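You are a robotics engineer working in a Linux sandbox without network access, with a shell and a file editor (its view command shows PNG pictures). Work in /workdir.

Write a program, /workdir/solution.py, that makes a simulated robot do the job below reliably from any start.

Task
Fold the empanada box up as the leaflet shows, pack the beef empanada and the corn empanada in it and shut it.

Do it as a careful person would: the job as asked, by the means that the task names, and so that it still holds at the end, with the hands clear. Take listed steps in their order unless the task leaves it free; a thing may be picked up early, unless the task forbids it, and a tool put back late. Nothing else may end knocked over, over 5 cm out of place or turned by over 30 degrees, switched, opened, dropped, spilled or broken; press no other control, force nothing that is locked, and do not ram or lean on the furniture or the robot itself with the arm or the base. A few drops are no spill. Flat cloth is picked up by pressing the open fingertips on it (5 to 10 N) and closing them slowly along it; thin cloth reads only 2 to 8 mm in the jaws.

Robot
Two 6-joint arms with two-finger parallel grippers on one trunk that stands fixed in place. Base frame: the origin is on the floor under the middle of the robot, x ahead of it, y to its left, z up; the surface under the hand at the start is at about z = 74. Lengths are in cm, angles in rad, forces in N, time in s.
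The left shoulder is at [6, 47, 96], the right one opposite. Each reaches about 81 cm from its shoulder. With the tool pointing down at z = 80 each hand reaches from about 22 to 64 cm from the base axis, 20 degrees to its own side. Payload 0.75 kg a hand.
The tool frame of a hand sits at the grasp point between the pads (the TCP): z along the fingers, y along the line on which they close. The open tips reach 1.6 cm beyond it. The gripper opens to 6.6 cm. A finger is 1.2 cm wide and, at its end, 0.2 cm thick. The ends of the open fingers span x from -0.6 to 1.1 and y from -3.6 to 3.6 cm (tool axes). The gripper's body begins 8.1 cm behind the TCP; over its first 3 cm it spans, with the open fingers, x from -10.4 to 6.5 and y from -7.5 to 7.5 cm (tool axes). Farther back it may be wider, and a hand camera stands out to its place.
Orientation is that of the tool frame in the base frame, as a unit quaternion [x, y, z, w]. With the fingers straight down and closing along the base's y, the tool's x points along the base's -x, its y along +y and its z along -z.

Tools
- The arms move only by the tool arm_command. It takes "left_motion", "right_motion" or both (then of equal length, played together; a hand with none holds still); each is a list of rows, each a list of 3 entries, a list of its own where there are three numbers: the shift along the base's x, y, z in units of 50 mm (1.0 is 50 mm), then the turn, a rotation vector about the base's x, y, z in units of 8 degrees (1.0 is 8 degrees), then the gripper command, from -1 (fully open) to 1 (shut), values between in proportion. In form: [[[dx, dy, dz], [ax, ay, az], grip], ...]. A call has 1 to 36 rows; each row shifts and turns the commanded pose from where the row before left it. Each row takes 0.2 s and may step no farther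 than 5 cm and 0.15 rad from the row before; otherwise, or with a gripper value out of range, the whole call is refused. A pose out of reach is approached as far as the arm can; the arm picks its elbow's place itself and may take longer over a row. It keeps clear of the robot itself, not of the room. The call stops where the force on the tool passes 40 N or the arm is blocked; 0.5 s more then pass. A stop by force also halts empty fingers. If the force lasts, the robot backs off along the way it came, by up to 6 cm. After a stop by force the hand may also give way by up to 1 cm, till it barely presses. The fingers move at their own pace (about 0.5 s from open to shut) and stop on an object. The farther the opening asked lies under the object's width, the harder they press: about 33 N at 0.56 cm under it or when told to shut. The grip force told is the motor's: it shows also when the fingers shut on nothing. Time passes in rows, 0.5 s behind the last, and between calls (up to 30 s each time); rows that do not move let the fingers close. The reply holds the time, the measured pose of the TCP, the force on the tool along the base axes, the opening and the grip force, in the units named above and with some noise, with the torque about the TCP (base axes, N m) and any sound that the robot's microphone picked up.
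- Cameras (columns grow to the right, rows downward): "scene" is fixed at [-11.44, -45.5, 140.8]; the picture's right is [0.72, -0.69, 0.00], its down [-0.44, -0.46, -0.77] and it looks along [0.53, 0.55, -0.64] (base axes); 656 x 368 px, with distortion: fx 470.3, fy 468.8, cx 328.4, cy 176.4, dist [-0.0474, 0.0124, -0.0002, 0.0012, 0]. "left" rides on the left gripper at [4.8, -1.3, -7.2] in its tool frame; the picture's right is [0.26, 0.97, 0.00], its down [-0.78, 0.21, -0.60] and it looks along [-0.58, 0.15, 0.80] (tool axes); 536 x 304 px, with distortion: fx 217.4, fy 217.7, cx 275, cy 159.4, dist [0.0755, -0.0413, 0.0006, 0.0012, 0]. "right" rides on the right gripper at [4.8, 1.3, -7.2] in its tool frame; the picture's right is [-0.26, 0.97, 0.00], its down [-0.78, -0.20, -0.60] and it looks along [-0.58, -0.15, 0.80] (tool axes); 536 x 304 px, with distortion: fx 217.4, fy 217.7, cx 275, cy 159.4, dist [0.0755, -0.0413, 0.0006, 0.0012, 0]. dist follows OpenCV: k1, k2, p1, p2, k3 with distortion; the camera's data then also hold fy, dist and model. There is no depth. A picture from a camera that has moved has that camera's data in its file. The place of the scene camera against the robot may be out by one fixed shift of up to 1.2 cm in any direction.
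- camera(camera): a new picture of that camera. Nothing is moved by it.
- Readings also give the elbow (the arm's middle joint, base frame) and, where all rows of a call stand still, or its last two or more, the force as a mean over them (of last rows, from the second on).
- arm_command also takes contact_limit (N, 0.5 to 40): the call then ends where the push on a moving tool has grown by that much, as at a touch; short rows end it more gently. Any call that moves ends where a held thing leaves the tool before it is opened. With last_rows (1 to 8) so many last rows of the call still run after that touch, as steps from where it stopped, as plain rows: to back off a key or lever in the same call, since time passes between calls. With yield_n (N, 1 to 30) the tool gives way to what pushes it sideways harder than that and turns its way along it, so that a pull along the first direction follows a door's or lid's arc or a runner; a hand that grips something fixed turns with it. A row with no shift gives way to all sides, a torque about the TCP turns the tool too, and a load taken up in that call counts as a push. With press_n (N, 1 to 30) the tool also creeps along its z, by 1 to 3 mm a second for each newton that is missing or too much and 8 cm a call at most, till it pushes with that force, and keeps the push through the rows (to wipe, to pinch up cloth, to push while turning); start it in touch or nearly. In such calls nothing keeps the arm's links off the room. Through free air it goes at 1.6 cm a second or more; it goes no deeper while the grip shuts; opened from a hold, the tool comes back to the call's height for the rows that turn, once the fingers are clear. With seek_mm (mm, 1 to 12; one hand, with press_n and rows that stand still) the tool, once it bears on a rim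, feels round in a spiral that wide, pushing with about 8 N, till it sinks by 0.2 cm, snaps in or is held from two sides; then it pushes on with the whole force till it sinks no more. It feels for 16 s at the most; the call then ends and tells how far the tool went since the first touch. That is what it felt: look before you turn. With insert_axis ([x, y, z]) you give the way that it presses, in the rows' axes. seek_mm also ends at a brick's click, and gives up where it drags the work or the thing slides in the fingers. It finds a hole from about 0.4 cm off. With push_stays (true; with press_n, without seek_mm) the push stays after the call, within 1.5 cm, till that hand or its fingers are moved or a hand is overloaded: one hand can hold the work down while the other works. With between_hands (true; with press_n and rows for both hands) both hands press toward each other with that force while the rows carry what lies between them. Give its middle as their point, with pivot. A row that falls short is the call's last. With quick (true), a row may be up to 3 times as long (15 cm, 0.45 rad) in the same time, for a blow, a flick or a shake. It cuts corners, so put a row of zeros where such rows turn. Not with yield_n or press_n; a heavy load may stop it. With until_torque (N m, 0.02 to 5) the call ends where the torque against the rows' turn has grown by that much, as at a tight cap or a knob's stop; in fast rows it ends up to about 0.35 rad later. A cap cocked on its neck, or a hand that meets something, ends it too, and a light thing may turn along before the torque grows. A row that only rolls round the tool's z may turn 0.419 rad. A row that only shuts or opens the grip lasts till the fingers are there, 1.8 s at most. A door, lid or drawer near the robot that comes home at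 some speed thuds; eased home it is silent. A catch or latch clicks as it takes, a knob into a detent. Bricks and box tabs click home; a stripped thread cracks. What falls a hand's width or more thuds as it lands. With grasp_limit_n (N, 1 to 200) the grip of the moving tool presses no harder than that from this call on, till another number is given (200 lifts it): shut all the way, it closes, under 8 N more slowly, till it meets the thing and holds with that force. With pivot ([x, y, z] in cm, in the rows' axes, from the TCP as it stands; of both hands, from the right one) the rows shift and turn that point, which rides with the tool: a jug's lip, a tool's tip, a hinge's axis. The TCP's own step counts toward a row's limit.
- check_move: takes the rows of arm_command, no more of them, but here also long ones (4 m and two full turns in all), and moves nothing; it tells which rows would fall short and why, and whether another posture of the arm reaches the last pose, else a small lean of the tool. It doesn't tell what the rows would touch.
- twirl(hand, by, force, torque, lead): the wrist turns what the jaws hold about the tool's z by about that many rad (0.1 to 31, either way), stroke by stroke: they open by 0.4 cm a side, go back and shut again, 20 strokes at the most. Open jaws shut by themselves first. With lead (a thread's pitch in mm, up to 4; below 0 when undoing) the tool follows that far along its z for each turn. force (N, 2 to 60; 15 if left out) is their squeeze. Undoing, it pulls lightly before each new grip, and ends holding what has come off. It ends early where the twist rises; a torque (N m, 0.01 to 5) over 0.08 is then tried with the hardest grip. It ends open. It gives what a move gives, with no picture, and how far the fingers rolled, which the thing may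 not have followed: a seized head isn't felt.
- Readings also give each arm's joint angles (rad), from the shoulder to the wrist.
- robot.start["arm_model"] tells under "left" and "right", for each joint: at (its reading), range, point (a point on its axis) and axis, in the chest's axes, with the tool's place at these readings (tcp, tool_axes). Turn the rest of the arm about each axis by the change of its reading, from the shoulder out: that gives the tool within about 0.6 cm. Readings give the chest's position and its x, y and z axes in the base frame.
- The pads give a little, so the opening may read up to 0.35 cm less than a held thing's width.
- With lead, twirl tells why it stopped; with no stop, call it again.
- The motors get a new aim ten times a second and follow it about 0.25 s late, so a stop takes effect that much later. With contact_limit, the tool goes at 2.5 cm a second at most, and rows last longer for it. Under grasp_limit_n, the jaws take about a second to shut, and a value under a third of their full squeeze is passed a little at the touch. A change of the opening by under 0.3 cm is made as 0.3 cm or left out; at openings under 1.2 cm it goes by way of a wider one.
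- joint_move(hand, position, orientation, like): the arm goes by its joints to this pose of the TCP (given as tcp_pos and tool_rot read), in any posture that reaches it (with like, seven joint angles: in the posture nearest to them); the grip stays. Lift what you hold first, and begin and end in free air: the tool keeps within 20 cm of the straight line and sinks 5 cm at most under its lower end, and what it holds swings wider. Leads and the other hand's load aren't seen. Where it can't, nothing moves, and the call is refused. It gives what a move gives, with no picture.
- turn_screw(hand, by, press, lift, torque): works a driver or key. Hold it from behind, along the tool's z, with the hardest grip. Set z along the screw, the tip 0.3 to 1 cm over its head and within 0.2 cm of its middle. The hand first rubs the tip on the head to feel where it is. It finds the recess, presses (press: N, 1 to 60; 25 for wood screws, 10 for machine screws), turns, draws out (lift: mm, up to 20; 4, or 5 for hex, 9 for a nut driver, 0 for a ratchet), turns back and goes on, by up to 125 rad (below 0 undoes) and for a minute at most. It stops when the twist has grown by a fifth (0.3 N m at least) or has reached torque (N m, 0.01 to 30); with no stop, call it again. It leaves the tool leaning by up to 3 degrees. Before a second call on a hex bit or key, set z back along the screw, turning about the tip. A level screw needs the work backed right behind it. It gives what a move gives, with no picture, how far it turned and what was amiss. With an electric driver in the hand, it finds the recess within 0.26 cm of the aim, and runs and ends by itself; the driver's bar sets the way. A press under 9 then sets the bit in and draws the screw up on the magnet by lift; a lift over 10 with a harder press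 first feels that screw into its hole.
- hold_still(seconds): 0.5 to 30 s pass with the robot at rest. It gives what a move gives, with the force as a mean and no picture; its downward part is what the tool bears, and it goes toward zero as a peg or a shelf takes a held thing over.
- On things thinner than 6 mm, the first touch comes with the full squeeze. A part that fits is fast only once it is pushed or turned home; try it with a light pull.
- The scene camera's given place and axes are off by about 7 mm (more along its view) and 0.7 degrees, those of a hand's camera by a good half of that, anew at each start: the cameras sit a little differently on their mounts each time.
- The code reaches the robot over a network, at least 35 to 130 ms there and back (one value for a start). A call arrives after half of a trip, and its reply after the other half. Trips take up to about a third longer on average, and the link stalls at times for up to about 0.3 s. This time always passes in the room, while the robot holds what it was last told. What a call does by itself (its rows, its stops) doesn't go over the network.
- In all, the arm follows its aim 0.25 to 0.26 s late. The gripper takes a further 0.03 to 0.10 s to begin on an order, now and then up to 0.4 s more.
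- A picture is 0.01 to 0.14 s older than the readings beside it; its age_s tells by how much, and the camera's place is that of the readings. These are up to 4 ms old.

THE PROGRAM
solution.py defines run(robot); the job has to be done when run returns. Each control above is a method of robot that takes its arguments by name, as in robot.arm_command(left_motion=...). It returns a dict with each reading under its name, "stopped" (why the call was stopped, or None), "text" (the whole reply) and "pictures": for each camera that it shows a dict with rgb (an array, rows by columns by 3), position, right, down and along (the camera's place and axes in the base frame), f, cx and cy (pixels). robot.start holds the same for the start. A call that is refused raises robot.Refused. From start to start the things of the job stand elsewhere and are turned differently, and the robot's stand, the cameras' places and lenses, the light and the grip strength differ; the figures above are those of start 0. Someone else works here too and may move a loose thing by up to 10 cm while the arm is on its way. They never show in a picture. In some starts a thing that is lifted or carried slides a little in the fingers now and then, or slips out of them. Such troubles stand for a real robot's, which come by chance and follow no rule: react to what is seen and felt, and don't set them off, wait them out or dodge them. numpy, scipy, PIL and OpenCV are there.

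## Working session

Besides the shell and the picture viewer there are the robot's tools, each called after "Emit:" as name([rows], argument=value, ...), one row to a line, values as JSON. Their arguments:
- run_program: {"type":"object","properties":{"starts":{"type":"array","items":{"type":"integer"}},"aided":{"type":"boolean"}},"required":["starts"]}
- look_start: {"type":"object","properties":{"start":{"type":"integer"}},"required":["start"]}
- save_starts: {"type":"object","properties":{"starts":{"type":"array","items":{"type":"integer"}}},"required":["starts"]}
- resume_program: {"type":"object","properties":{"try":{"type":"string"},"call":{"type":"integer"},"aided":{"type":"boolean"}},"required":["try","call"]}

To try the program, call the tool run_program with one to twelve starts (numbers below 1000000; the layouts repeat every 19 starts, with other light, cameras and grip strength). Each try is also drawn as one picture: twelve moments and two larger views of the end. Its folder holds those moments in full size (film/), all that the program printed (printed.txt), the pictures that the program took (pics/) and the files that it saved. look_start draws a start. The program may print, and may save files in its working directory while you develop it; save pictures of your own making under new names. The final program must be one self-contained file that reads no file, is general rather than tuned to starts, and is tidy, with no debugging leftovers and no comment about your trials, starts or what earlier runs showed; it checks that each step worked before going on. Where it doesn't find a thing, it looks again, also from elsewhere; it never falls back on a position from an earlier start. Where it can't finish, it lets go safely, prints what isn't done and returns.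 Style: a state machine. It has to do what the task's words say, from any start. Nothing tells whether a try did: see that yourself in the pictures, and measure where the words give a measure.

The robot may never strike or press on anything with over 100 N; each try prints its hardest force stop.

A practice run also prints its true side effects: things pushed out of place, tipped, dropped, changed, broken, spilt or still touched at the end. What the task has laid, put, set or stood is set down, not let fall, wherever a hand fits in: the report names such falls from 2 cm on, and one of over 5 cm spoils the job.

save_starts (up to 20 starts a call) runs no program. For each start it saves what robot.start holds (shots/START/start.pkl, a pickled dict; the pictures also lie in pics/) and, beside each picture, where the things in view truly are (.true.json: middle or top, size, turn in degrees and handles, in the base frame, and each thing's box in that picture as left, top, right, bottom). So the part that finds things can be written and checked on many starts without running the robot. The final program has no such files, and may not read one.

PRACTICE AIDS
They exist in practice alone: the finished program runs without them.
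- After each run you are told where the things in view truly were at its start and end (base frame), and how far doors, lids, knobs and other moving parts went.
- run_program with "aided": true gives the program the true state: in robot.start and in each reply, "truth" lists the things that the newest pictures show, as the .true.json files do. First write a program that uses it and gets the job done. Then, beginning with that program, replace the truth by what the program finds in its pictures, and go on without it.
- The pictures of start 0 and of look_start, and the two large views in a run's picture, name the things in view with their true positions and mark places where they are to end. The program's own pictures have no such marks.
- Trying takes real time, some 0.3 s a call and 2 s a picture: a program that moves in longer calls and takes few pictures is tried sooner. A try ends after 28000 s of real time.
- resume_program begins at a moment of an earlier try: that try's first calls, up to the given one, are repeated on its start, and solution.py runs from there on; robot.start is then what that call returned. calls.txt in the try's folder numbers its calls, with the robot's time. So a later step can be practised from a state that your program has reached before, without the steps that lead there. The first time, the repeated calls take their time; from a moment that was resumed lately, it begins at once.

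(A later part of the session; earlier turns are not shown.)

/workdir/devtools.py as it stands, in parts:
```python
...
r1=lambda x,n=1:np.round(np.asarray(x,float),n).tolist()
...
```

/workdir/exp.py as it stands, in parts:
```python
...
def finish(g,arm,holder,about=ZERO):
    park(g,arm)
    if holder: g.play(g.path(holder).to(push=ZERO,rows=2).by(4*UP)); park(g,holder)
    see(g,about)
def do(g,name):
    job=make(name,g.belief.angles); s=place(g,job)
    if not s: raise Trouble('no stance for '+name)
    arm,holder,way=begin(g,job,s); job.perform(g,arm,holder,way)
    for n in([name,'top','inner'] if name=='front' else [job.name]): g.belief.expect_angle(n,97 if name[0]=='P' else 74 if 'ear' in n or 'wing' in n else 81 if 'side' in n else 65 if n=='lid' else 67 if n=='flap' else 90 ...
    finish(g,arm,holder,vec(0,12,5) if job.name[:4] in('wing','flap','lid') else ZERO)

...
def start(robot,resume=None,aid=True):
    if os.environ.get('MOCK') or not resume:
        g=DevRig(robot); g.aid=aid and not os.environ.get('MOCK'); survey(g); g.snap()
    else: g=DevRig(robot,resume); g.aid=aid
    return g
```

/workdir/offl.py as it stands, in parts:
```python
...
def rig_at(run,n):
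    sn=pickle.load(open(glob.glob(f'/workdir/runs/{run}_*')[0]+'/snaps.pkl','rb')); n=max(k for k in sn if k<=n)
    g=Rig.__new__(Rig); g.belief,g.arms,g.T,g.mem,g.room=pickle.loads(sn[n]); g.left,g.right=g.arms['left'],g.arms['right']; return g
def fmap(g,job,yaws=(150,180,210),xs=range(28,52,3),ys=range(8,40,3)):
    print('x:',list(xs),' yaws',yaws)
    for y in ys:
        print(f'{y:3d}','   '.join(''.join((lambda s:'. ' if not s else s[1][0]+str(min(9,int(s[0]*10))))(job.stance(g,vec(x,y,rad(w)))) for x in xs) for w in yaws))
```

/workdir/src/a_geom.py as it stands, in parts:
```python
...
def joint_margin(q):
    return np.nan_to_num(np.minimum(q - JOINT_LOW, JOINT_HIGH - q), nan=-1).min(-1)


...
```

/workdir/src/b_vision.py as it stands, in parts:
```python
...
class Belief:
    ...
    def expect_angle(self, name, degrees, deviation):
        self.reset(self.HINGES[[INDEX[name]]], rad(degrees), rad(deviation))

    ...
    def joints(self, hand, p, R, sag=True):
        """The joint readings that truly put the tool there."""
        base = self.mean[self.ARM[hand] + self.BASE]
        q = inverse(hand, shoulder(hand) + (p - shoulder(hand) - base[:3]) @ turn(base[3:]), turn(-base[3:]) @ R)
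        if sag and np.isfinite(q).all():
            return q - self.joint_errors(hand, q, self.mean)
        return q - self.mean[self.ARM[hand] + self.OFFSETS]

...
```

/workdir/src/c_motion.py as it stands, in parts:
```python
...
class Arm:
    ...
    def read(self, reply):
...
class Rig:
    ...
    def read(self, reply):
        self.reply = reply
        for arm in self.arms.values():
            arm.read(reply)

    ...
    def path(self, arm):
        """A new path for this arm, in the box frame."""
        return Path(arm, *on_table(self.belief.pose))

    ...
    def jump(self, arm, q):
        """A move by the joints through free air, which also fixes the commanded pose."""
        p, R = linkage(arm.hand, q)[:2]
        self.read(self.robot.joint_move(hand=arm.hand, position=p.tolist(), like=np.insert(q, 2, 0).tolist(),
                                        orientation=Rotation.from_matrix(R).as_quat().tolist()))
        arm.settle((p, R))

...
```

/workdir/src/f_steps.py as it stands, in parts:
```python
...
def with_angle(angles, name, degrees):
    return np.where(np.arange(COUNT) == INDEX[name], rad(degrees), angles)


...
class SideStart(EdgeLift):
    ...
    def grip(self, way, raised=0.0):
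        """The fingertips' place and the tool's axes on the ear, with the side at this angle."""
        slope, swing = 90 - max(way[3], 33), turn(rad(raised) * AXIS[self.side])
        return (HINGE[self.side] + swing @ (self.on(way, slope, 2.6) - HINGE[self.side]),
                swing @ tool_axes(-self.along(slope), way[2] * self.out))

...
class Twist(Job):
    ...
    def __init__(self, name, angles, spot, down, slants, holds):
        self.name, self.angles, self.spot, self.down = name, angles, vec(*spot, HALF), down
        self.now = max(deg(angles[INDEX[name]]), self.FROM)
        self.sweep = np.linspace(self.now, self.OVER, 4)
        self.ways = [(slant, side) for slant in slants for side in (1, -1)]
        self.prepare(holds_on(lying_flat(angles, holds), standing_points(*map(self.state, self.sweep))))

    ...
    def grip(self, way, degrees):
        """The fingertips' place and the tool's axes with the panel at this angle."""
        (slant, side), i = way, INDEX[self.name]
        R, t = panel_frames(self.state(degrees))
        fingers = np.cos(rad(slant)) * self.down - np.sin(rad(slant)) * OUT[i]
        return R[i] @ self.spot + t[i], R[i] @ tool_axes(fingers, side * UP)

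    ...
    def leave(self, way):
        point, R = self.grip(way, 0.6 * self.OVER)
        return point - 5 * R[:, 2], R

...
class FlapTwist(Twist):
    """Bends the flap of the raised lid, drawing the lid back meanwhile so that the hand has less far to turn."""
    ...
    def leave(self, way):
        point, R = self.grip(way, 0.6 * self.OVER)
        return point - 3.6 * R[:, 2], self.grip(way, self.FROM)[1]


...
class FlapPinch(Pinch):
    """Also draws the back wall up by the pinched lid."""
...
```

```bash
cd /workdir; cat > solution.py <<'E'
import sys; sys.path.insert(0,'/workdir')
from exp import *
def run(robot):
    g=start(robot,('046',402))
    for a in g.arms.values(): g.jump(a,a.aim_q)
    for n in('flap','Pflap'): do(g,n)
E
python3 - <<'E'
import re
s=open('exp.py').read()
s=s.replace("    finish(g,arm,holder,vec(0,12,5) if","    if name=='Pflap': g.belief.expect_angle('back',45,10); g.belief.expect_angle('lid',30,10)\n    finish(g,arm,holder,vec(0,12,5) if")
open('exp.py','w').write(s)
E
cat src/g_look.py src/h_move.py
```

```text
# ---------------------------------------------------------------- finding things

def pose_grid(centre, spans, steps):
    axes = [c + step * np.arange(-int(span / step), int(span / step) + 1) for c, span, step in zip(centre, spans, steps)]
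    return np.stack(np.meshgrid(*axes, indexing='ij'), -1)


def placed(poses, points):
    """Points of a thing's own frame in the base frame, for each of its poses (x, y, yaw) on the table."""
    c, s = np.cos(poses[..., 2:]), np.sin(poses[..., 2:])
    x, y, z = points.T
    return np.stack([poses[..., :1] + c * x - s * y, poses[..., 1:2] + s * x + c * y, TABLE + z + 0 * c], -1)


def ring(half, count=9):
    """Points along the four sides of a rectangle."""
    shares = np.linspace(-1, 1, count)
    return vec([[x * half[0], y * half[1], 0] for s in (1, -1) for k in shares for x, y in ((s, k), (k, s))])


def locate(belief, views, inside, outside, material, centre, spans):
    """The pose at which the points `inside` show a thing's material and those `outside` the table, and a score."""
    def scores(poses, blur):
        total = 0
        for view in views:
            own = getattr(view, material)
            for points, image in ((inside, own - view.table), (outside, view.table - own)):
                pixels, depth = view.project(placed(poses, points), *belief.camera(view))
                values = view.sample(cv2.GaussianBlur(image, (0, 0), blur), pixels)
                total = total + (np.nan_to_num(values) * (depth > 3)).mean(1) / 2
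        return total

    steps = vec(2, 2, 0.1)
    for blur in (4, 2, 1):
        poses = pose_grid(centre, spans, steps).reshape(-1, 3)
        found = np.concatenate([scores(part, blur) for part in np.array_split(poses, 1 + len(poses) // 8000)])
        centre, spans, steps = poses[found.argmax()], 1.4 * steps, steps / 3
    return centre, found.max()


def locate_box(belief, view, centre, spans):
    frames, eye = panel_frames(belief.angles), belief.camera(view)[1]
    inside = card_points(belief.angles)[0][len(EDGE_POINT[::2]):][::3]
    rim = (apply(frames[0][EDGE_PANEL], EDGE_POINT) + frames[1][EDGE_PANEL])[::3] * [1, 1, 0]
    outside = np.concatenate([rim + 1.6 * way for way in (EX, -EX, EY, -EY)])
    origin, axes = on_table(centre)
    for above in (outside + 40 * UP, np.tile((eye - origin) @ axes, (len(outside), 1))):
        covered = [first_panel(frames, a, (p - a)[None])[0][0] >= 0 for a, p in zip(above, outside)]
        outside = outside[~np.array(covered)]
    return locate(belief, [view], inside, outside[::len(outside) // 70 + 1], 'pale', centre, spans)


def locate_board(belief, views, centre=(42, -18, 0), spans=(22, 30, 1.6)):
    inside = np.concatenate([ring(BOARD_HALF - 0.8, 6), ring(BOARD_HALF - 3.5, 3)]) + 0.8 * UP
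    return locate(belief, views, inside, ring(BOARD_HALF + 1.5, 7), 'wood', centre, spans)


def locate_leaflet(belief, views, centre=(62, 15, 0), spans=(18, 36, 0.8)):
    up = unit(vec(LEAFLET_DEEP, 0, LEAFLET_HIGH))
    foot = np.outer(np.linspace(-1, 1, 13), EY) * (LEAFLET_HALF - 1)
    ends = vec([s * (LEAFLET_HALF - 1) * EY + k * up for s in (1, -1) for k in (2, 4, 6, 9)])
    inside = np.concatenate([foot + 1.0 * up, ends, foot[::3] + 12 * up, foot[::3] + 24 * up])
    return locate(belief, views, inside, np.concatenate([foot - 1.2 * EX, ends * [1, 1.12, 1]]), 'pale', centre, spans)


def locate_table(belief, views):
    """The convex outline of the table top, as far as it shows."""
    cells = pose_grid((45, 15), (35, 75), (1, 1))
    points = np.concatenate([cells, np.full(cells.shape[:2] + (1,), TABLE)], -1)
    green = np.zeros(cells.shape[:2], np.uint8)
    for view in views:
        pixels, depth = view.project(points, *belief.camera(view))
        shown = (np.nan_to_num(view.sample(view.table, pixels)) > 0.7) & (depth > 3)
        green |= cv2.morphologyEx(shown.astype(np.uint8), cv2.MORPH_OPEN, np.ones((3, 3)))
    count, labels, stats, _ = cv2.connectedComponentsWithStats(green)
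    large = np.flatnonzero(stats[1:, cv2.CC_STAT_AREA] > 0.2 * stats[1:, cv2.CC_STAT_AREA].max(initial=0)) + 1
    if len(large) == 0:
        return None
    return cv2.convexHull(cells[np.isin(labels, large)].astype(np.float32))[:, 0].astype(float)


def match_box(belief, view, guess=None):
    """Fit the box model to a view, from the believed pose or from a guess; absorbs a good fit and tells so."""
    R, t, jacobian, before = belief.prediction(view)
    start = None
    if guess is not None:
        (axes, eye), (origin, turned) = belief.camera(view), on_table(guess)
        start = np.concatenate([(eye - origin) @ turned - t, rotvec(turned.T @ axes @ R.T), np.zeros(COUNT)])
    fit = fit_box(view, R, t, belief.angles, before, start)
    if fit is None:
        return False
    change, after, view.marks = fit
    matched, shown = view.marks.matched.sum(), (~view.marks.hidden).sum()
    good = matched >= max(20, 0.6 * shown) and change @ np.linalg.solve(before, change) < 60
    if good:
        belief.absorb(jacobian, before, change, after)
    return good


# ---------------------------------------------------------------- looking

CAMERA_PLACE, CAMERA_AIM = vec(4.8, 0, -7.2), unit(vec(-0.68, 0, 0.73))
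PARKED = {'left': vec(27, 42, 100), 'right': vec(27, -38, 100)}


def park(rig, arm):
    rig.travel(arm, PARKED[arm.hand], tool_axes(-UP, turn_z(SIGN[arm.hand] * 0.4) @ EY))


def viewpoints(rig, arm, target, distances=(27, 34)):
    """Reachable tool poses from which a hand's camera sees a point well, with their joint angles."""
    poses = []
    for heading in rad(np.arange(0, 360, 20)):
        toward = turn_z(heading) @ EX
        for lean in (-30, -15, 0, 15):
            R = tool_axes(leaning(toward, lean), np.cross(UP, toward))
            poses += [(target - R @ (CAMERA_PLACE + distance * CAMERA_AIM), R) for distance in distances]
    p, R = (vec([pose[k] for pose in poses]) for k in (0, 1))
    q = rig.belief.joints(arm.hand, p, R, sag=False)
    clear = (rig.room.clearance(hand_balls(p, R, OPEN)) - RADII).min(1)
    good = (joint_margin(q) > 0.1) & (clear > 4) & (np.abs(q[:, 3]) < 1.3) & (q[:, 4] > 0.5) & (p[:, 2] > TABLE + 11)
    return p[good], R[good], q[good]


def look_with(rig, arm):
    view = rig.view(arm.hand)
    if not arm.mounted and arm.opening > OPEN - 0.1:
        arm.mounted = rig.belief.calibrate_mount(view)
    return view


def find_box(rig, views, centre, spans):
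    """Search the views for the box round a pose; tells whether the model then fitted one of them."""
    belief, guesses = rig.belief, []
    halves = [vec(0, 0, 0), vec(0, 0, np.pi)] if spans[2] > 1.5 else [ZERO]
    for view in views:
        guesses += [(*locate_box(belief, view, centre + half, spans), view) for half in halves]
    for pose, _, view in sorted(guesses, key=lambda guess: -guess[1]):
        trial = copy.deepcopy(belief)
        trial.expect_box(*pose, 3, 0.12)
        if match_box(trial, view) and view.marks.matched.sum() > 45:
            belief.take_over(trial)
            return True
    return False


def calibrate(rig, arm, count):
    """Look at the box in several different postures, which tells the arm's errors; returns the views."""
    origin, axes = on_table(rig.belief.pose)
    middle = origin + 6 * axes[:, 1]
    nearer = middle + 9 * axes[:, 1] * np.sign((shoulder(arm.hand) - middle) @ axes[:, 1])
    p, R, q = (np.concatenate(part) for part in zip(viewpoints(rig, arm, middle), viewpoints(rig, arm, nearer)))
    views, tried = [], [arm.q]
    while len(views) < count and len(tried) <= count + 3 and len(q):
        k = cdist(q * [1, 1, 1, 1.5, 1.5, 0.6], vec(tried) * [1, 1, 1, 1.5, 1.5, 0.6]).min(1).argmax()
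        tried.append(q[k])
        try:
            rig.travel(arm, p[k], R[k])
        except Trouble:
            continue
        view = look_with(rig, arm)
        if match_box(rig.belief, view) or match_box(
                rig.belief, view, locate_box(rig.belief, view, rig.belief.pose, (7, 7, 0.25))[0]):
            views.append(view)
    park(rig, arm)
    return views


def map_room(rig, views):
    board, board_score = locate_board(rig.belief, views)
    leaflet, leaflet_score = locate_leaflet(rig.belief, views)
    rig.room.board = board if board_score > 0.5 else None
    rig.room.leaflet = leaflet if leaflet_score > 0.5 else None
    rig.room.table = locate_table(rig.belief, views)


def survey(rig):
    views = [rig.view(camera, picture) for camera, picture in rig.robot.start['pictures'].items()]
    for view in views:
        if view.camera in rig.arms:
            rig.arms[view.camera].mounted = rig.belief.calibrate_mount(view)
    for arm in rig.arms.values():
        rig.jump(arm, inverse(arm.hand, PARKED[arm.hand], tool_axes(-UP, turn_z(SIGN[arm.hand] * 0.4) @ EY)))
    views.append(rig.view('scene'))
    if not find_box(rig, [view for view in views if view.camera != 'right'], vec(40, 20, 0), (20, 28, np.pi / 2)):
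        raise Trouble('the box was not found')
    for view in views:
        if not hasattr(view, 'marks'):
            match_box(rig.belief, view)
    map_room(rig, views)
    views += calibrate(rig, rig.left, 4) + calibrate(rig, rig.right, 4)
    map_room(rig, views)


class Moved(Trouble):
    """The box is not where it was."""


def check_box(rig, arm):
    """Refine the box's pose with a hand's camera just before that hand touches it."""
    before = rig.belief.pose
    rig.belief.loosen_box(0.4, 0.02)
    view = look_with(rig, arm)
    if not match_box(rig.belief, view) and (~view.marks.hidden).sum() > 30:
        raise Moved('the box is not where it was')
    if norm((rig.belief.pose - before) * [1, 1, 15]) > 2.0:
        raise Moved('the box has shifted')


def observe(rig, about=ZERO):
    """Look at the box from above, round a point of its frame, and bring the belief up to date."""
    rig.belief.loosen_box(0.8, 0.04)
    origin, axes = on_table(rig.belief.pose)
    arm = rig.left
    p, R, q = viewpoints(rig, arm, origin + axes @ about, (27,))
    k = (norm(q - arm.q, axis=1) / 6 + R[:, 2] @ CAMERA_AIM).argmin()
    rig.travel(arm, p[k], R[k])
    view = look_with(rig, arm)
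    if not match_box(rig.belief, view) and not find_box(rig, [view], rig.belief.pose, (14, 14, 0.7)):
        raise Trouble('the box was not found')


# ---------------------------------------------------------------- moving the box about

CENTROID = vec([[0, 6.4, 0]])
HOME = vec(39, 25, np.pi)
TRUNK_RADIUS, DRAG_FORCE = 17.0, 20.0


class Handle:
    """A way to take the box along: pressing on a flat panel, or gripping a standing side."""

    def __init__(self, hand, point, R, pivot, pressed, cost):
        self.hand, self.point, self.R, self.pivot, self.pressed, self.cost = hand, point, R, pivot, pressed, cost

    def usable(self, rig, poses):
        """At which box poses the arm reaches this handle and keeps clear of the room."""
        p = placed(poses, (self.point - self.R @ self.pivot)[None])[:, 0]
        R = turn_z(poses[:, 2]) @ self.R
        good = joint_margin(rig.belief.joints(self.hand, p, R, sag=False)) > 0.07
        balls = hand_balls(p[good], R[good], OPEN if self.pressed else 3.0)
        good[good] = ((rig.room.clearance(balls) - RADII).min(1) > 1.2) & (rig.room.inside_table(p[good]) > 4)
        return good


def handles(angles):
    found = []
    for name in ('side+', 'side-'):
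        if abs(deg(angles[INDEX[name]]) - 90) < 40:
            found += [Handle(hand, vec(HINGE[INDEX[name], 0], y, 1.8), tool_axes(leaning(EY, lean), side * EX), TIP,
                             False, abs(lean) / 3 + (hand == 'right') * 3)
                      for hand in SIGN for y in (3.5, -3.5) for lean in (0, 25, -25) for side in (1, -1)]
    if not found:
        holds = holds_on(lying_flat(angles, ('floor', 'back', 'lid', 'front', 'side+', 'side-')), standing_points(angles))
        found = [Handle('left', hold.spot, hold.R, hold.pivot, True, hold.lean / 3 + norm(hold.spot - CENTROID) / 2)
                 for hold in holds[::7] if 0 < hold.lean < 30]
    return found


class Chart:
    """A grid of box poses round the present one, and which of them are free."""

    def __init__(self, rig, turning):
        self.rig, here = rig, rig.belief.pose
        poses = pose_grid(here, (30, 40, 3.7 * turning), (1.5, 2.0, rad(10)))
        poses = poses[np.abs(poses[:, 0, 0, 0] - 40) < 19][:, np.abs(poses[0, :, 0, 1] - 16) < 31]
        self.shape, self.poses = poses.shape[:3], poses.reshape(-1, 3)
        self.start = norm(self.poses - here, axis=1).argmin()
        card = card_points(rig.belief.angles)[0][:len(EDGE_POINT[::2]):3]
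        points = placed(self.poses, card)
        self.room = np.min([rig.room.flat_clearance(points).min(1),
                            norm(points[..., :2], axis=-1).min(1) - TRUNK_RADIUS,
                            np.where(card[:, 2] > 3, points[..., 0] - PLATE_FRONT, 99).min(1),
                            rig.room.inside_table(placed(self.poses, CENTROID))[:, 0] - 4], 0)
        self.free = self.room > min(1.2, self.room[self.start] - 0.1)
        index = np.arange(len(self.poses)).reshape(self.shape)
        links = [(index[tuple(slice(max(0, -k), n - max(0, k)) for k, n in zip(step, self.shape))].ravel(),
                  index[tuple(slice(max(0, k), n - max(0, -k)) for k, n in zip(step, self.shape))].ravel())
                 for step in np.argwhere(np.ones((3, 3, 3)))[:13] - 1]
        self.a, self.b = np.concatenate(links, 1)
        self.length = (norm((self.poses[self.a] - self.poses[self.b]) * [1, 1, 12], axis=1)
                       * (1 + 0.5 * np.clip(4 - self.room[self.a], 0, 4)))

    def costs(self, handle):
        """How far it is to each pose by this handle, and from which pose each is reached."""
        usable = self.free.copy()
        usable[usable] = handle.usable(self.rig, self.poses[usable])
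        both = usable[self.a] & usable[self.b]
        graph = coo_matrix((self.length[both], (self.a[both], self.b[both])), (len(usable),) * 2)
        return dijkstra(graph, directed=False, indices=self.start, return_predecessors=True)


def plan_move(rig, suits, least):
    """A handle and a route to a pose that `suits` (a scoring function) better than `least`; None if there is none."""
    here = rig.belief.pose
    ways = [handle for handle in handles(rig.belief.angles) if handle.usable(rig, here[None])[0]]
    if not ways:
        return None
    ways = sorted(ways, key=lambda handle: handle.cost)[:14]
    chart = Chart(rig, not ways[0].pressed)
    costs, parents = (np.array(part) for part in zip(*(chart.costs(handle) for handle in ways)))
    costs += vec([handle.cost for handle in ways])[:, None]
    away = chart.poses - HOME
    price = (costs.min(0) / 500 + norm(away[:, :2], axis=1) / 100 + np.abs(wrap(away[:, 2])) / 5
             + np.clip(3 - chart.room, 0, 3) / 10)
    best, value = None, -np.inf
    for k in np.argsort(price)[:min(2500, np.isfinite(price).sum())]:
        if 1 - price[k] <= value:
            break
        score = suits(chart.poses[k], max(least, value + price[k]))
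        if score > least and score - price[k] > value:
            best, value = k, score - price[k]
    if best is None or best == chart.start:
        return None
    way, route = costs[:, best].argmin(), [best]
    while route[-1] != chart.start:
        route.append(parents[way, route[-1]])
    return ways[way], chart.poses[route[::-1]]


def move_box(rig, handle, route):
    arm, high = rig.arms[handle.hand], 3.5 if handle.pressed else 5.5
    rig.approach(arm, handle.point + high * UP, handle.R, handle.pivot, OPEN)
    check_box(rig, arm)
    if handle.pressed:
        rig.play(rig.path(arm).to(handle.point + 0.6 * UP).to(handle.point, push=-DRAG_FORCE * UP, rows=3))
    else:
        rig.play(rig.path(arm).to(handle.point + 4 * UP, gap=4.0).to(handle.point, step=1.2).to(gap=0, rows=3))
        if not arm.holds_card():
            raise Trouble('the side is not in the fingers')
    route = route + np.linspace(1, 0, len(route))[:, None] * (rig.belief.pose - route[0])
    for _ in range(2):
        route[1:-1] = (route[:-2] + 2 * route[1:-1] + route[2:]) / 4
    path = Path(arm)
    for before, pose in zip(route, route[1:]):
        origin, axes = on_table(pose)
        push = handle.pressed * DRAG_FORCE * (0.22 * unit((pose - before) * [1, 1, 0]) - UP)
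        path.to(origin + axes @ handle.point, axes @ handle.R, push=push, step=1.4)
    path.to(push=-0.7 * handle.pressed * DRAG_FORCE * UP, rows=3)
    rig.play(path)
    rig.belief.expect_box(*route[-1], 1.0, 0.05)
    path = rig.path(arm) if handle.pressed else rig.path(arm).to(gap=3.0, rows=3)
    rig.play(path.by(high * UP, push=ZERO, rows=3).to(gap=OPEN))
```

Emit:
resume_program(try="046_start0", call=402, aided=true)

```text
start 0: the program crashed; ended at 1291 s after 19 calls; force stops 0; side effects: ebox is still touched; ebox flap is still touched; picture: runs/047_start0/film.png
truly, at the start (base frame, cm): empanada box middle [41.8, 21.8, 74.1], turned 164.0 degrees; beef empanada middle [34.4, -21.6, 76.1], turned 32.0 degrees; empanada box inside top [41.7, 21.7, 74.3], turned 164.0 degrees; corn empanada middle [38.7, -30.7, 76.1], turned 17.0 degrees; serving board middle [36.5, -26.1, 74.4], turned 25.0 degrees; empanada box lid flap middle [34.0, -5.3, 74.1], turned to 0.0 degrees (shut 90.0, open 0.0); empanada box left lid wing middle [45.4, 0.4, 74.1], turned to 0.0 degrees (shut 90.0, open 0.0); empanada box lid middle [36.5, 3.3, 74.1], turned to 0.0 degrees (shut 90.0, open 0.0); empanada box right back ear middle [29.1, 15.2, 74.1], turned to 0.0 degrees (shut 90.0, open 0.0); empanada box back wall middle [39.1, 12.3, 74.1], turned to -0.0 degrees (shut 90.0, open 0.0); empanada box right lid wing middle [27.3, 5.6, 74.1], turned to 0.0 degrees (shut 90.0, open 0.0); empanada box right side middle [31.8, 24.7, 74.1], turned to 0.0 degrees (shut 90.0, open 0.0); empanada box left back ear middle [49.1, 9.5, 74.1], turned to 0.0 degrees (shut 90.0, open 0.0); empanada box left side middle [51.8, 19.0, 74.1], turned to 0.0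 degrees (shut 90.0, open 0.0); empanada box front wall middle [44.5, 31.4, 74.1], turned to -0.0 degrees (shut 90.0, open 0.0); empanada box right front ear middle [34.6, 34.5, 74.1], turned to -0.0 degrees (shut 90.0, open 0.0)
truly, at the end (base frame, cm): empanada box middle [36.4, 15.9, 74.1], turned 177.0 degrees; beef empanada middle [34.4, -21.6, 76.1], turned 32.0 degrees; empanada box inside top [36.4, 15.7, 74.3], turned 177.0 degrees; corn empanada middle [38.7, -30.7, 76.1], turned 17.0 degrees; empanada box lid flap middle [35.2, -9.1, 78.9], turned to 114.2 degrees (shut 90.0, open 0.0); empanada box inner wall middle [36.7, 22.9, 76.5], turned to 97.5 degrees (shut 90.0, open 0.0); empanada box front wall middle [36.7, 23.6, 76.4], turned to 89.4 degrees (shut 90.0, open 0.0); empanada box wall top middle [36.7, 23.2, 78.7], turned to 81.5 degrees (shut 90.0, open 0.0); empanada box lid middle [35.5, -3.2, 75.8], turned to 13.2 degrees (shut 90.0, open 0.0); empanada box right side middle [28.2, 16.3, 76.4], turned to 89.7 degrees (shut 90.0, open 0.0); empanada box left side middle [44.5, 15.5, 76.4], turned to 89.7 degrees (shut 90.0, open 0.0); empanada box right lid wing middle [28.2, -2.8, 77.5], turned to 102.0 degrees (shut 90.0, open 0.0); empanada box left lid wing middle [42.8, -3.5, 77.5], turned to 101.8 degrees (shut 90.0, open 0.0); empanada box left back ear middle [41.7, 7.5, 76.4], turned to 71.8 degrees (shut 90.0, open 0.0); empanada box back wall middle [35.9, 6.0, 74.1], turned to 0.0 degrees (shut 90.0, open 0.0); empanada box right back ear middle [30.1, 7.7, 76.4], turned to 62.0 degrees (shut 90.0, open 0.0)
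truly, parts that move: empanada box lid flap turns from 90 (shut) to 0 (open) degrees: 0 at the start, 0 to 114.2 on the way, 114.2 at the end; empanada box left lid wing turns from 90 (shut) to 0 (open) degrees: 0 at the start, 0 to 172 on the way, 101.8 at the end; empanada box lid turns from 90 (shut) to 0 (open) degrees: 0 at the start, 0 to 64 on the way, 13.2 at the end; empanada box right back ear turns from 90 (shut) to 0 (open) degrees: 0 at the start, 0 to 62 on the way, 62 at the end; empanada box back wall turns from 90 (shut) to 0 (open) degrees: -0 at the start, -0.1 to 1.6 on the way, 0 at the end; empanada box right lid wing turns from 90 (shut) to 0 (open) degrees: 0 at the start, 0 to 172 on the way, 102 at the end; empanada box right side turns from 90 (shut) to 0 (open) degrees: 0 at the start, 0 to 89.7 on the way, 89.7 at the end; empanada box left back ear turns from 90 (shut) to 0 (open) degrees: 0 at the start, 0 to 71.8 on the way, 71.8 at the end
Traceback (most recent call last):
  File "solution.py", line 6, in run
    for n in('flap','Pflap'): do(g,n)
                              ~~^^^^^
  File "/workdir/exp.py", line 38, in do
    arm,holder,way=begin(g,job,s); job.perform(g,arm,holder,way)
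                                   ~~~~~~~~~~~^^^^^^^^^^^^^^^^^^
  File "/workdir/src/f_steps.py", line 235, in perform
    rig.play(turning(self.OVER, 0.6 * self.OVER).to(gap=self.LOOSE, rows=4).to(*self.leave(way), step=1.5))
    ~~~~~~~~^^^^^^^^^^^^^^^^^^^^^^^^^^^^^^^^^^^^^^^^^^^^^^^^^^^^^^^^^^^^^^^^^^^^^^^^^^^^^^^^^^^^^^^^^^^^^^^
  File "/workdir/devtools.py", line 58, in play
    if err: raise err
            ^^^^^^^^^
  File "/workdir/devtools.py", line 49, in play
    try: super().play(*paths,**kw)
         ~~~~~~~~~~~~^^^^^^^^^^^^^
  File "/workdir/src/c_motion.py", line 165, in play
    raise Trouble(f'out of the {arm.hand} arm\'s reach')
sol.Trouble: out of the right arm's reach
```

```bash
cd /workdir; ./ll 40; cat offl.py; cat /tmp/m1.py
```

```text
/workdir/runs/047_start0
402 JUMP left [0.004, -0.007, 0.017, -0.006, -0.004, 0.007]
403 JUMP right [0.002, 0.006, 0.011, -0.012, -0.008, 0.011]
MOVE left [8.2, -3.5, 1.8] False [33.7, 18.3, 167.2] -> [36.7, 16.3, 177.2] 3
407 look l BAD 18/25 d[0.0, 0.0],0.0 err[0.3, 0.2],0 | 33.4,18.1,167 F=89 T=82 I=98 L=56 S+=90 S-=90 Ef+=90 Eb+=62 Eb-=72 W+=102 W-=102 | 
408 move_box |l e[0.07,-0.14,-0.07] 0.5 F[0,0,4] o0.18/33 | 33.4,18.2,167 
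409 move_box |l e[-0.14,-0.08,0.09] 0.3 F[-2,3,0] o0.18/33 | 36.3,15.9,177 
410 move_box |l e[0.03,0.11,0.13] 0.2 F[0,-1,-2] | 36.3,15.9,177 L=54
413 look l ok 145/154 d[-0.25, -0.36],0.3 err[0.2, 0.1],1 | 36.3,15.9,177 Fl=19 | 
JOB flap 1.00 right (108, 1) hold [-0.0, -0.8, 0.3] 5 [-0.0, -0.1, -1.0]
416 begin |l e[0.21,-0.34,-0.13] 0.6 F[5,-4,30] o6.45/0 | 36.3,15.9,177 
418 look r ok 91/94 d[0.16, 0.03],0.2 err[0.2, 0.1],1 | 36.4,15.9,177  | 
419 perform |r e[-0,-0.13,0.05] 0.3 F[3,4,1] o0.18/33 | 36.4,15.9,177 B=0.5 L=55 Fl=24
420 perform |r e[0.06,0.13,0.14] 0.2 F[1,-0,2] o0.18/33 | 36.4,15.9,177 B=0 L=14 Fl=113
421 wait 36.4,15.9,177 L=13 Fl=114
421 perform |r e[0.07,0.23,-0.17] 0.3 F[-1,-1,1] o0.18/33 | 36.4,15.9,177  TROUBLE out of the right arm's reach
    try: super().play(*paths,**kw)
         ~~~~~~~~~~~~^^^^^^^^^^^^^
  File "/workdir/src/c_motion.py", line 165, in play
    raise Trouble(f'out of the {arm.hand} arm\'s reach')
sol.Trouble: out of the right arm's reach
from devtools import *
def rig_at(run,n):
    sn=pickle.load(open(glob.glob(f'/workdir/runs/{run}_*')[0]+'/snaps.pkl','rb')); n=max(k for k in sn if k<=n)
    g=Rig.__new__(Rig); g.belief,g.arms,g.T,g.mem,g.room=pickle.loads(sn[n]); g.left,g.right=g.arms['left'],g.arms['right']; return g
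def fmap(g,job,yaws=(150,180,210),xs=range(28,52,3),ys=range(8,40,3)):
    print('x:',list(xs),' yaws',yaws)
    for y in ys:
        print(f'{y:3d}','   '.join(''.join((lambda s:'. ' if not s else s[1][0]+str(min(9,int(s[0]*10))))(job.stance(g,vec(x,y,rad(w)))) for x in xs) for w in yaws))
import sys; sys.path.insert(0,'/workdir')
from offl import *
g=rig_at('046',400)
w=g.belief.angles; print(r1(deg(w))); f=with_angle(w,'flap',68)
for job in (FlapTwist(w),FlapPinch(f)):
    print(type(job).__name__,job.name,len(job.holds),'together',job.together.max().round(2)); fmap(g,job,(0,165,180,210),range(28,50,4),range(8,30,4))
print(g.mem['s'])
```

```bash
cd /workdir; cat > /tmp/m2.py <<'E'
import sys; sys.path.insert(0,'/workdir')
from offl import *
g=rig_at('047',421)
g0=rig_at('047',413)
job=FlapTwist(g0.belief.angles); way=(108,1); arm=g.right
path=g.path(arm)
for d in np.linspace(job.OVER,0.6*job.OVER,8)[1:]: path.put(*job.grip(way,d))
path.to(gap=job.LOOSE,rows=4).to(*job.leave(way),step=1.5)
q=g.belief.joints('right',*(vec([k[i] for k in path.keys]) for i in (0,1)),sag=False)
for a,k in zip(q,path.keys): print(r1(a,2),r1(joint_margin(a),2),r1(k[0]),r1(k[1][:,2],2))
print(r1(deg(g0.belief.angles)))
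E
python3 /tmp/m2.py
```

```text
[1.14, 1.0, 0.94, -0.56, 1.71, 1.14] 0.19 [35.5, -7.7, 81.4] [0.29, -0.58, -0.76]
[1.14, 0.99, 0.91, -0.56, 1.73, 1.12] 0.2 [35.5, -7.2, 82.8] [0.29, -0.57, -0.77]
[1.14, 0.98, 0.87, -0.55, 1.76, 1.11] 0.21 [35.5, -6.6, 84.0] [0.29, -0.56, -0.78]
[1.14, 0.99, 0.81, -0.55, 1.8, 1.09] 0.2 [35.5, -5.9, 85.2] [0.29, -0.55, -0.79]
[1.15, 1.01, 0.74, -0.55, 1.84, 1.07] 0.18 [35.6, -5.0, 86.3] [0.29, -0.54, -0.79]
[1.15, 1.04, 0.63, -0.55, 1.89, 1.04] 0.15 [35.6, -4.1, 87.4] [0.29, -0.52, -0.8]
[1.16, 1.11, 0.46, -0.56, 1.97, 1.0] 0.08 [35.7, -3.0, 88.3] [0.29, -0.51, -0.81]
[1.16, 1.11, 0.46, -0.56, 1.97, 1.0] 0.08 [35.7, -3.0, 88.3] [0.29, -0.51, -0.81]
[1.16, 1.11, 0.46, -0.56, 1.97, 1.0] 0.08 [35.7, -3.0, 88.3] [0.29, -0.51, -0.81]
[1.16, 1.11, 0.46, -0.56, 1.97, 1.0] 0.08 [35.7, -3.0, 88.3] [0.29, -0.51, -0.81]
[1.16, 1.11, 0.46, -0.56, 1.97, 1.0] 0.08 [35.7, -3.0, 88.3] [0.29, -0.51, -0.81]
[1.15, 0.97, 0.68, -0.5, 1.81, 1.08] 0.22 [35.5, -2.9, 88.7] [0.29, -0.43, -0.85]
[1.14, 0.87, 0.83, -0.46, 1.68, 1.13] 0.32 [35.4, -2.9, 89.2] [0.3, -0.35, -0.89]
[1.13, 0.79, 0.96, -0.42, 1.55, 1.17] 0.4 [35.2, -2.8, 89.6] [0.3, -0.26, -0.92]
[1.12, 0.71, 1.08, -0.39, 1.43, 1.2] 0.48 [35.1, -2.7, 90.0] [0.3, -0.18, -0.94]
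[1.11, 0.64, 1.18, -0.36, 1.31, 1.22] 0.55 [35.0, -2.7, 90.4] [0.31, -0.09, -0.95]
[1.1, 0.58, 1.28, -0.33, 1.19, 1.24] 0.61 [34.8, -2.6, 90.7] [0.31, 0.0, -0.95]
[1.09, 0.52, 1.37, -0.3, 1.07, 1.25] 0.67 [34.7, -2.6, 91.1] [0.31, 0.09, -0.95]
[1.07, 0.46, 1.46, -0.27, 0.95, 1.26] 0.73 [34.6, -2.5, 91.4] [0.32, 0.18, -0.93]
[0.0, 88.4, 81.1, 97.5, -0.1, 53.4, 19.1, 91.0, 89.6, 62.0, 102.7, 89.0, 89.6, 72.0, 101.3]
```

```bash
cd /workdir; python3 - <<'E'
s=open('src/f_steps.py').read()
s=s.replace("self.sweep = np.linspace(self.now, self.OVER, 4)","self.sweep = (self.now, 0.6 * self.OVER, 0.8 * self.OVER, self.OVER)")
open('src/f_steps.py','w').write(s)
E
cat > /tmp/m1.py <<'E'
import sys; sys.path.insert(0,'/workdir')
from offl import *
g=rig_at('046',400)
w=g.belief.angles; print(r1(deg(w))); f=with_angle(w,'flap',68)
for job in (FlapTwist(w),FlapPinch(f)):
    print(type(job).__name__,job.name,len(job.holds),'together',job.together.max().round(2)); fmap(g,job,(0,165,180,210),range(28,50,4),range(8,30,4))
E
python3 /tmp/m1.py
```

```text
[0.0, 89.0, 81.5, 97.5, 0.1, 55.4, 19.9, 89.0, 89.5, 62.1, 97.0, 92.3, 89.6, 71.8, 101.5]
FlapTwist flap 111 together 1.13
x: [28, 32, 36, 40, 44, 48]  yaws (0, 165, 180, 210)
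  8 l9l9l9l6. .    r9r9r9r4. r5   r9r5. . r9r9   r4r9r9r9r9. 
 12 l6l9l3. . .    r8r6r9r7. .    r9r8r9r7. .    r8r9r9r8. . 
 16 l3. . . . .    . . . . . .    r3r9r0. . .    r9r9r2. . . 
 20 . . . . . .    . . . . . .    . . . . . .    . . . . . . 
 24 . . . . . .    . . . . . .    . . . . . .    . . . . . . 
 28 . . . . . .    . . . . . .    . . . . . .    . . . . . . 
FlapPinch flap 44 together 1.25
x: [28, 32, 36, 40, 44, 48]  yaws (0, 165, 180, 210)
  8 l9l9l9l6. .    . r5r9r9r9r9   r9r9r9r9r9r9   r9r9r9. . . 
 12 l6l9l3. . .    r0r5r9r9r9r9   r9r9r9r9r9.    r9r9. . . . 
 16 l3. . . . .    r3r8r9r9r9.    r9r9r9r9. .    r9. . . . . 
 20 . . . . . .    r8r9r9. . .    r9r9. . . .    . . . . . . 
 24 . . . . . .    r9. . . . .    . . . . . .    . . . . . . 
 28 . . . . . .    . . . . . .    . . . . . .    . . . . . . 
```

Emit:
resume_program(try="046_start0", call=402, aided=true)

```text
start 0: the program crashed; ended at 1334 s after 36 calls; force stops 0; side effects: ebox is still touched; ebox lid is still touched; ebox flap is still touched; picture: runs/048_start0/film.png
truly, at the start (base frame, cm): empanada box middle [41.8, 21.8, 74.1], turned 164.0 degrees; beef empanada middle [34.4, -21.6, 76.1], turned 32.0 degrees; empanada box inside top [41.7, 21.7, 74.3], turned 164.0 degrees; corn empanada middle [38.7, -30.7, 76.1], turned 17.0 degrees; serving board middle [36.5, -26.1, 74.4], turned 25.0 degrees; empanada box lid flap middle [34.0, -5.3, 74.1], turned to 0.0 degrees (shut 90.0, open 0.0); empanada box left lid wing middle [45.4, 0.4, 74.1], turned to 0.0 degrees (shut 90.0, open 0.0); empanada box lid middle [36.5, 3.3, 74.1], turned to 0.0 degrees (shut 90.0, open 0.0); empanada box right back ear middle [29.1, 15.2, 74.1], turned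 to 0.0 degrees (shut 90.0, open 0.0); empanada box back wall middle [39.1, 12.3, 74.1], turned to -0.0 degrees (shut 90.0, open 0.0); empanada box right lid wing middle [27.3, 5.6, 74.1], turned to 0.0 degrees (shut 90.0, open 0.0); empanada box right side middle [31.8, 24.7, 74.1], turned to 0.0 degrees (shut 90.0, open 0.0); empanada box left back ear middle [49.1, 9.5, 74.1], turned to 0.0 degrees (shut 90.0, open 0.0); empanada box left side middle [51.8, 19.0, 74.1], turned to 0.0 degrees (shut 90.0, open 0.0); empanada box front wall middle [44.5, 31.4, 74.1], turned to -0.0 degrees (shut 90.0, open 0.0); empanada box right front ear middle [34.6, 34.5, 74.1], turned to -0.0 degrees (shut 90.0, open 0.0)
truly, at the end (base frame, cm): empanada box middle [37.4, 15.7, 74.1], turned -180.0 degrees; beef empanada middle [34.4, -21.6, 76.1], turned 32.0 degrees; empanada box inside top [37.4, 15.5, 74.3], turned -180.0 degrees; corn empanada middle [38.7, -30.7, 76.1], turned 17.0 degrees; empanada box lid flap middle [37.5, -9.4, 81.9], turned to 67.3 degrees (shut 90.0, open 0.0); empanada box inner wall middle [37.4, 22.7, 76.5], turned to 97.4 degrees (shut 90.0, open 0.0); empanada box front wall middle [37.4, 23.4, 76.4], turned to 89.4 degrees (shut 90.0, open 0.0); empanada box wall top middle [37.4, 23.1, 78.7], turned to 81.6 degrees (shut 90.0, open 0.0); empanada box left side middle [45.6, 15.7, 76.4], turned to 89.6 degrees (shut 90.0, open 0.0); empanada box right side middle [29.3, 15.7, 76.4], turned to 89.7 degrees (shut 90.0, open 0.0); empanada box lid middle [37.5, -3.0, 77.1], turned to 24.8 degrees (shut 90.0, open 0.0); empanada box right lid wing middle [30.2, -2.6, 78.8], turned to 101.9 degrees (shut 90.0, open 0.0); empanada box left back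 ear middle [43.2, 7.6, 76.4], turned to 71.7 degrees (shut 90.0, open 0.0); empanada box back wall middle [37.5, 5.8, 74.1], turned to -0.0 degrees (shut 90.0, open 0.0); empanada box left lid wing middle [44.9, -2.5, 78.8], turned to 101.8 degrees (shut 90.0, open 0.0); empanada box right back ear middle [31.6, 7.2, 76.4], turned to 62.0 degrees (shut 90.0, open 0.0)
truly, parts that move: empanada box lid flap turns from 90 (shut) to 0 (open) degrees: 0 at the start, 0 to 113.9 on the way, 67.3 at the end; empanada box left lid wing turns from 90 (shut) to 0 (open) degrees: 0 at the start, 0 to 101.8 on the way, 101.8 at the end; empanada box lid turns from 90 (shut) to 0 (open) degrees: 0 at the start, 0 to 55.7 on the way, 24.8 at the end; empanada box right back ear turns from 90 (shut) to 0 (open) degrees: 0 at the start, 0 to 62 on the way, 62 at the end; empanada box back wall turns from 90 (shut) to 0 (open) degrees: -0 at the start, -0.2 to 0.7 on the way, -0 at the end; empanada box right lid wing turns from 90 (shut) to 0 (open) degrees: 0 at the start, 0 to 102 on the way, 101.9 at the end; empanada box right side turns from 90 (shut) to 0 (open) degrees: 0 at the start, 0 to 89.7 on the way, 89.7 at the end; empanada box left back ear turns from 90 (shut) to 0 (open) degrees: 0 at the start, 0 to 71.8 on the way, 71.7 at the end
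Traceback (most recent call last):
  File "solution.py", line 6, in run
    for n in('flap','Pflap'): do(g,n)
                              ~~^^^^^
  File "/workdir/exp.py", line 38, in do
    arm,holder,way=begin(g,job,s); job.perform(g,arm,holder,way)
                                   ~~~~~~~~~~~^^^^^^^^^^^^^^^^^^
  File "/workdir/src/f_steps.py", line 325, in perform
    rig.play(path, holding=True)
    ~~~~~~~~^^^^^^^^^^^^^^^^^^^^
  File "/workdir/devtools.py", line 58, in play
    if err: raise err
            ^^^^^^^^^
  File "/workdir/devtools.py", line 49, in play
    try: super().play(*paths,**kw)
         ~~~~~~~~~~~~^^^^^^^^^^^^^
  File "/workdir/src/c_motion.py", line 165, in play
    raise Trouble(f'out of the {arm.hand} arm\'s reach')
sol.Trouble: out of the right arm's reach
```

```bash
cd /workdir; ./ll 40 | head -42
```

```text
/workdir/runs/048_start0
402 JUMP left [0.004, -0.007, 0.017, -0.006, -0.003, 0.007]
403 JUMP right [0.002, 0.005, 0.011, -0.012, -0.008, 0.011]
MOVE left [8.2, -3.5, 1.8] False [33.7, 18.3, 167.2] -> [36.7, 14.3, 177.2] 3
407 look l BAD 17/18 d[0.0, 0.0],0.0 err[0.3, 0.2],0 | 33.4,18.1,167 F=89 T=82 I=98 L=56 S+=90 S-=90 Ef+=90 Eb+=62 Eb-=72 W+=102 W-=102 | 
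408 move_box |l e[-0.04,-0.05,-0.01] 0.3 F[-1,1,7] o0.18/33 | 33.5,18.1,167 
409 move_box |l e[-0.07,0.16,0.05] 0.3 F[-3,4,1] o0.18/33 | 36.4,14.3,177 
410 move_box |l e[0.07,0.09,0.16] 0.5 F[1,0,-3] | 36.4,14.3,177 L=55
413 look l ok 140/156 d[-0.18, -0.04],0.4 err[0.1, -0.0],1 | 36.4,14.3,177 Fl=19 | 
JOB flap 1.00 right (108, 1) hold [-0.0, 2.1, 0.3] -18 [0.3, 0.2, -1.0]
416 begin |l e[0.2,-0.32,-0.12] 0.5 F[5,-4,27] | 36.4,14.3,177 
418 look r ok 64/69 d[0.07, 0.01],0.3 err[0.2, -0.0],1 | 36.4,14.3,177  | 
419 perform |r e[-0.05,-0.09,0.12] 0.3 F[3,4,-0] o0.18/33 | 36.4,14.3,177 B=0.7 L=54 Fl=25
420 perform |r e[0,0.05,0.27] 0.4 F[1,-0,2] o0.18/33 | 36.4,14.2,177 B=0 L=15 Fl=112
421 wait 36.4,14.2,177 L=13 Fl=114
422 perform |r e[0.03,-0.05,0.17] 0.4 F[-3,-6,0] | 36.4,14.2,177 L=34 Fl=67
424 finish |l e[-0.12,-0.17,0.1] 0.1 F[-0,0,-2] | 36.4,14.2,177 
427 look l ok 156/167 d[0.18, 0.17],-0.2 err[0.4, 0.3],1 | 36.4,14.2,177  | 
JOB flap 0.98 right -1 hold [-0.0, -0.8, 0.3] 5 [-0.0, -0.1, -1.0]
430 begin |l e[0.24,-0.29,-0.12] 0.6 F[3,-2,27] | 36.4,14.2,177 
433 look r ok 44/65 d[-0.16, 0.02],-0.2 err[0.2, 0.3],0 | 36.4,14.2,177 I=97 Ef-=90 | 
434 perform |r e[0.12,0.2,0.16] 0.5 F[6,9,8] o3.33/0 | 36.4,14.2,177 L=43
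435 perform |r e[-0.26,0.43,0.8] 1.3 F[10,19,16] o2.78/2 | 36.6,14.4,178 L=45
436 perform |r e[-1.74,1.36,1.35] 2.8 F[10,27,22] o2.37/2 | 37.3,15.4,180 L=42
437 perform |r e[-2.12,2.26,0.05] 2.9 F[2,25,14] | 37.4,15.7,-180 L=25
438 perform |r e[-2.13,2.31,-0.06] 3.0 F[2,23,13] | 37.4,15.7,-180 
438 perform |r e[-2.13,2.31,-0.06] 3.0 F[2,23,13] | 37.4,15.7,-180  TROUBLE out of the right arm's reach
    try: super().play(*paths,**kw)
         ~~~~~~~~~~~~^^^^^^^^^^^^^
  File "/workdir/src/c_motion.py", line 165, in play
    raise Trouble(f'out of the {arm.hand} arm\'s reach')
sol.Trouble: out of the right arm's reach
```

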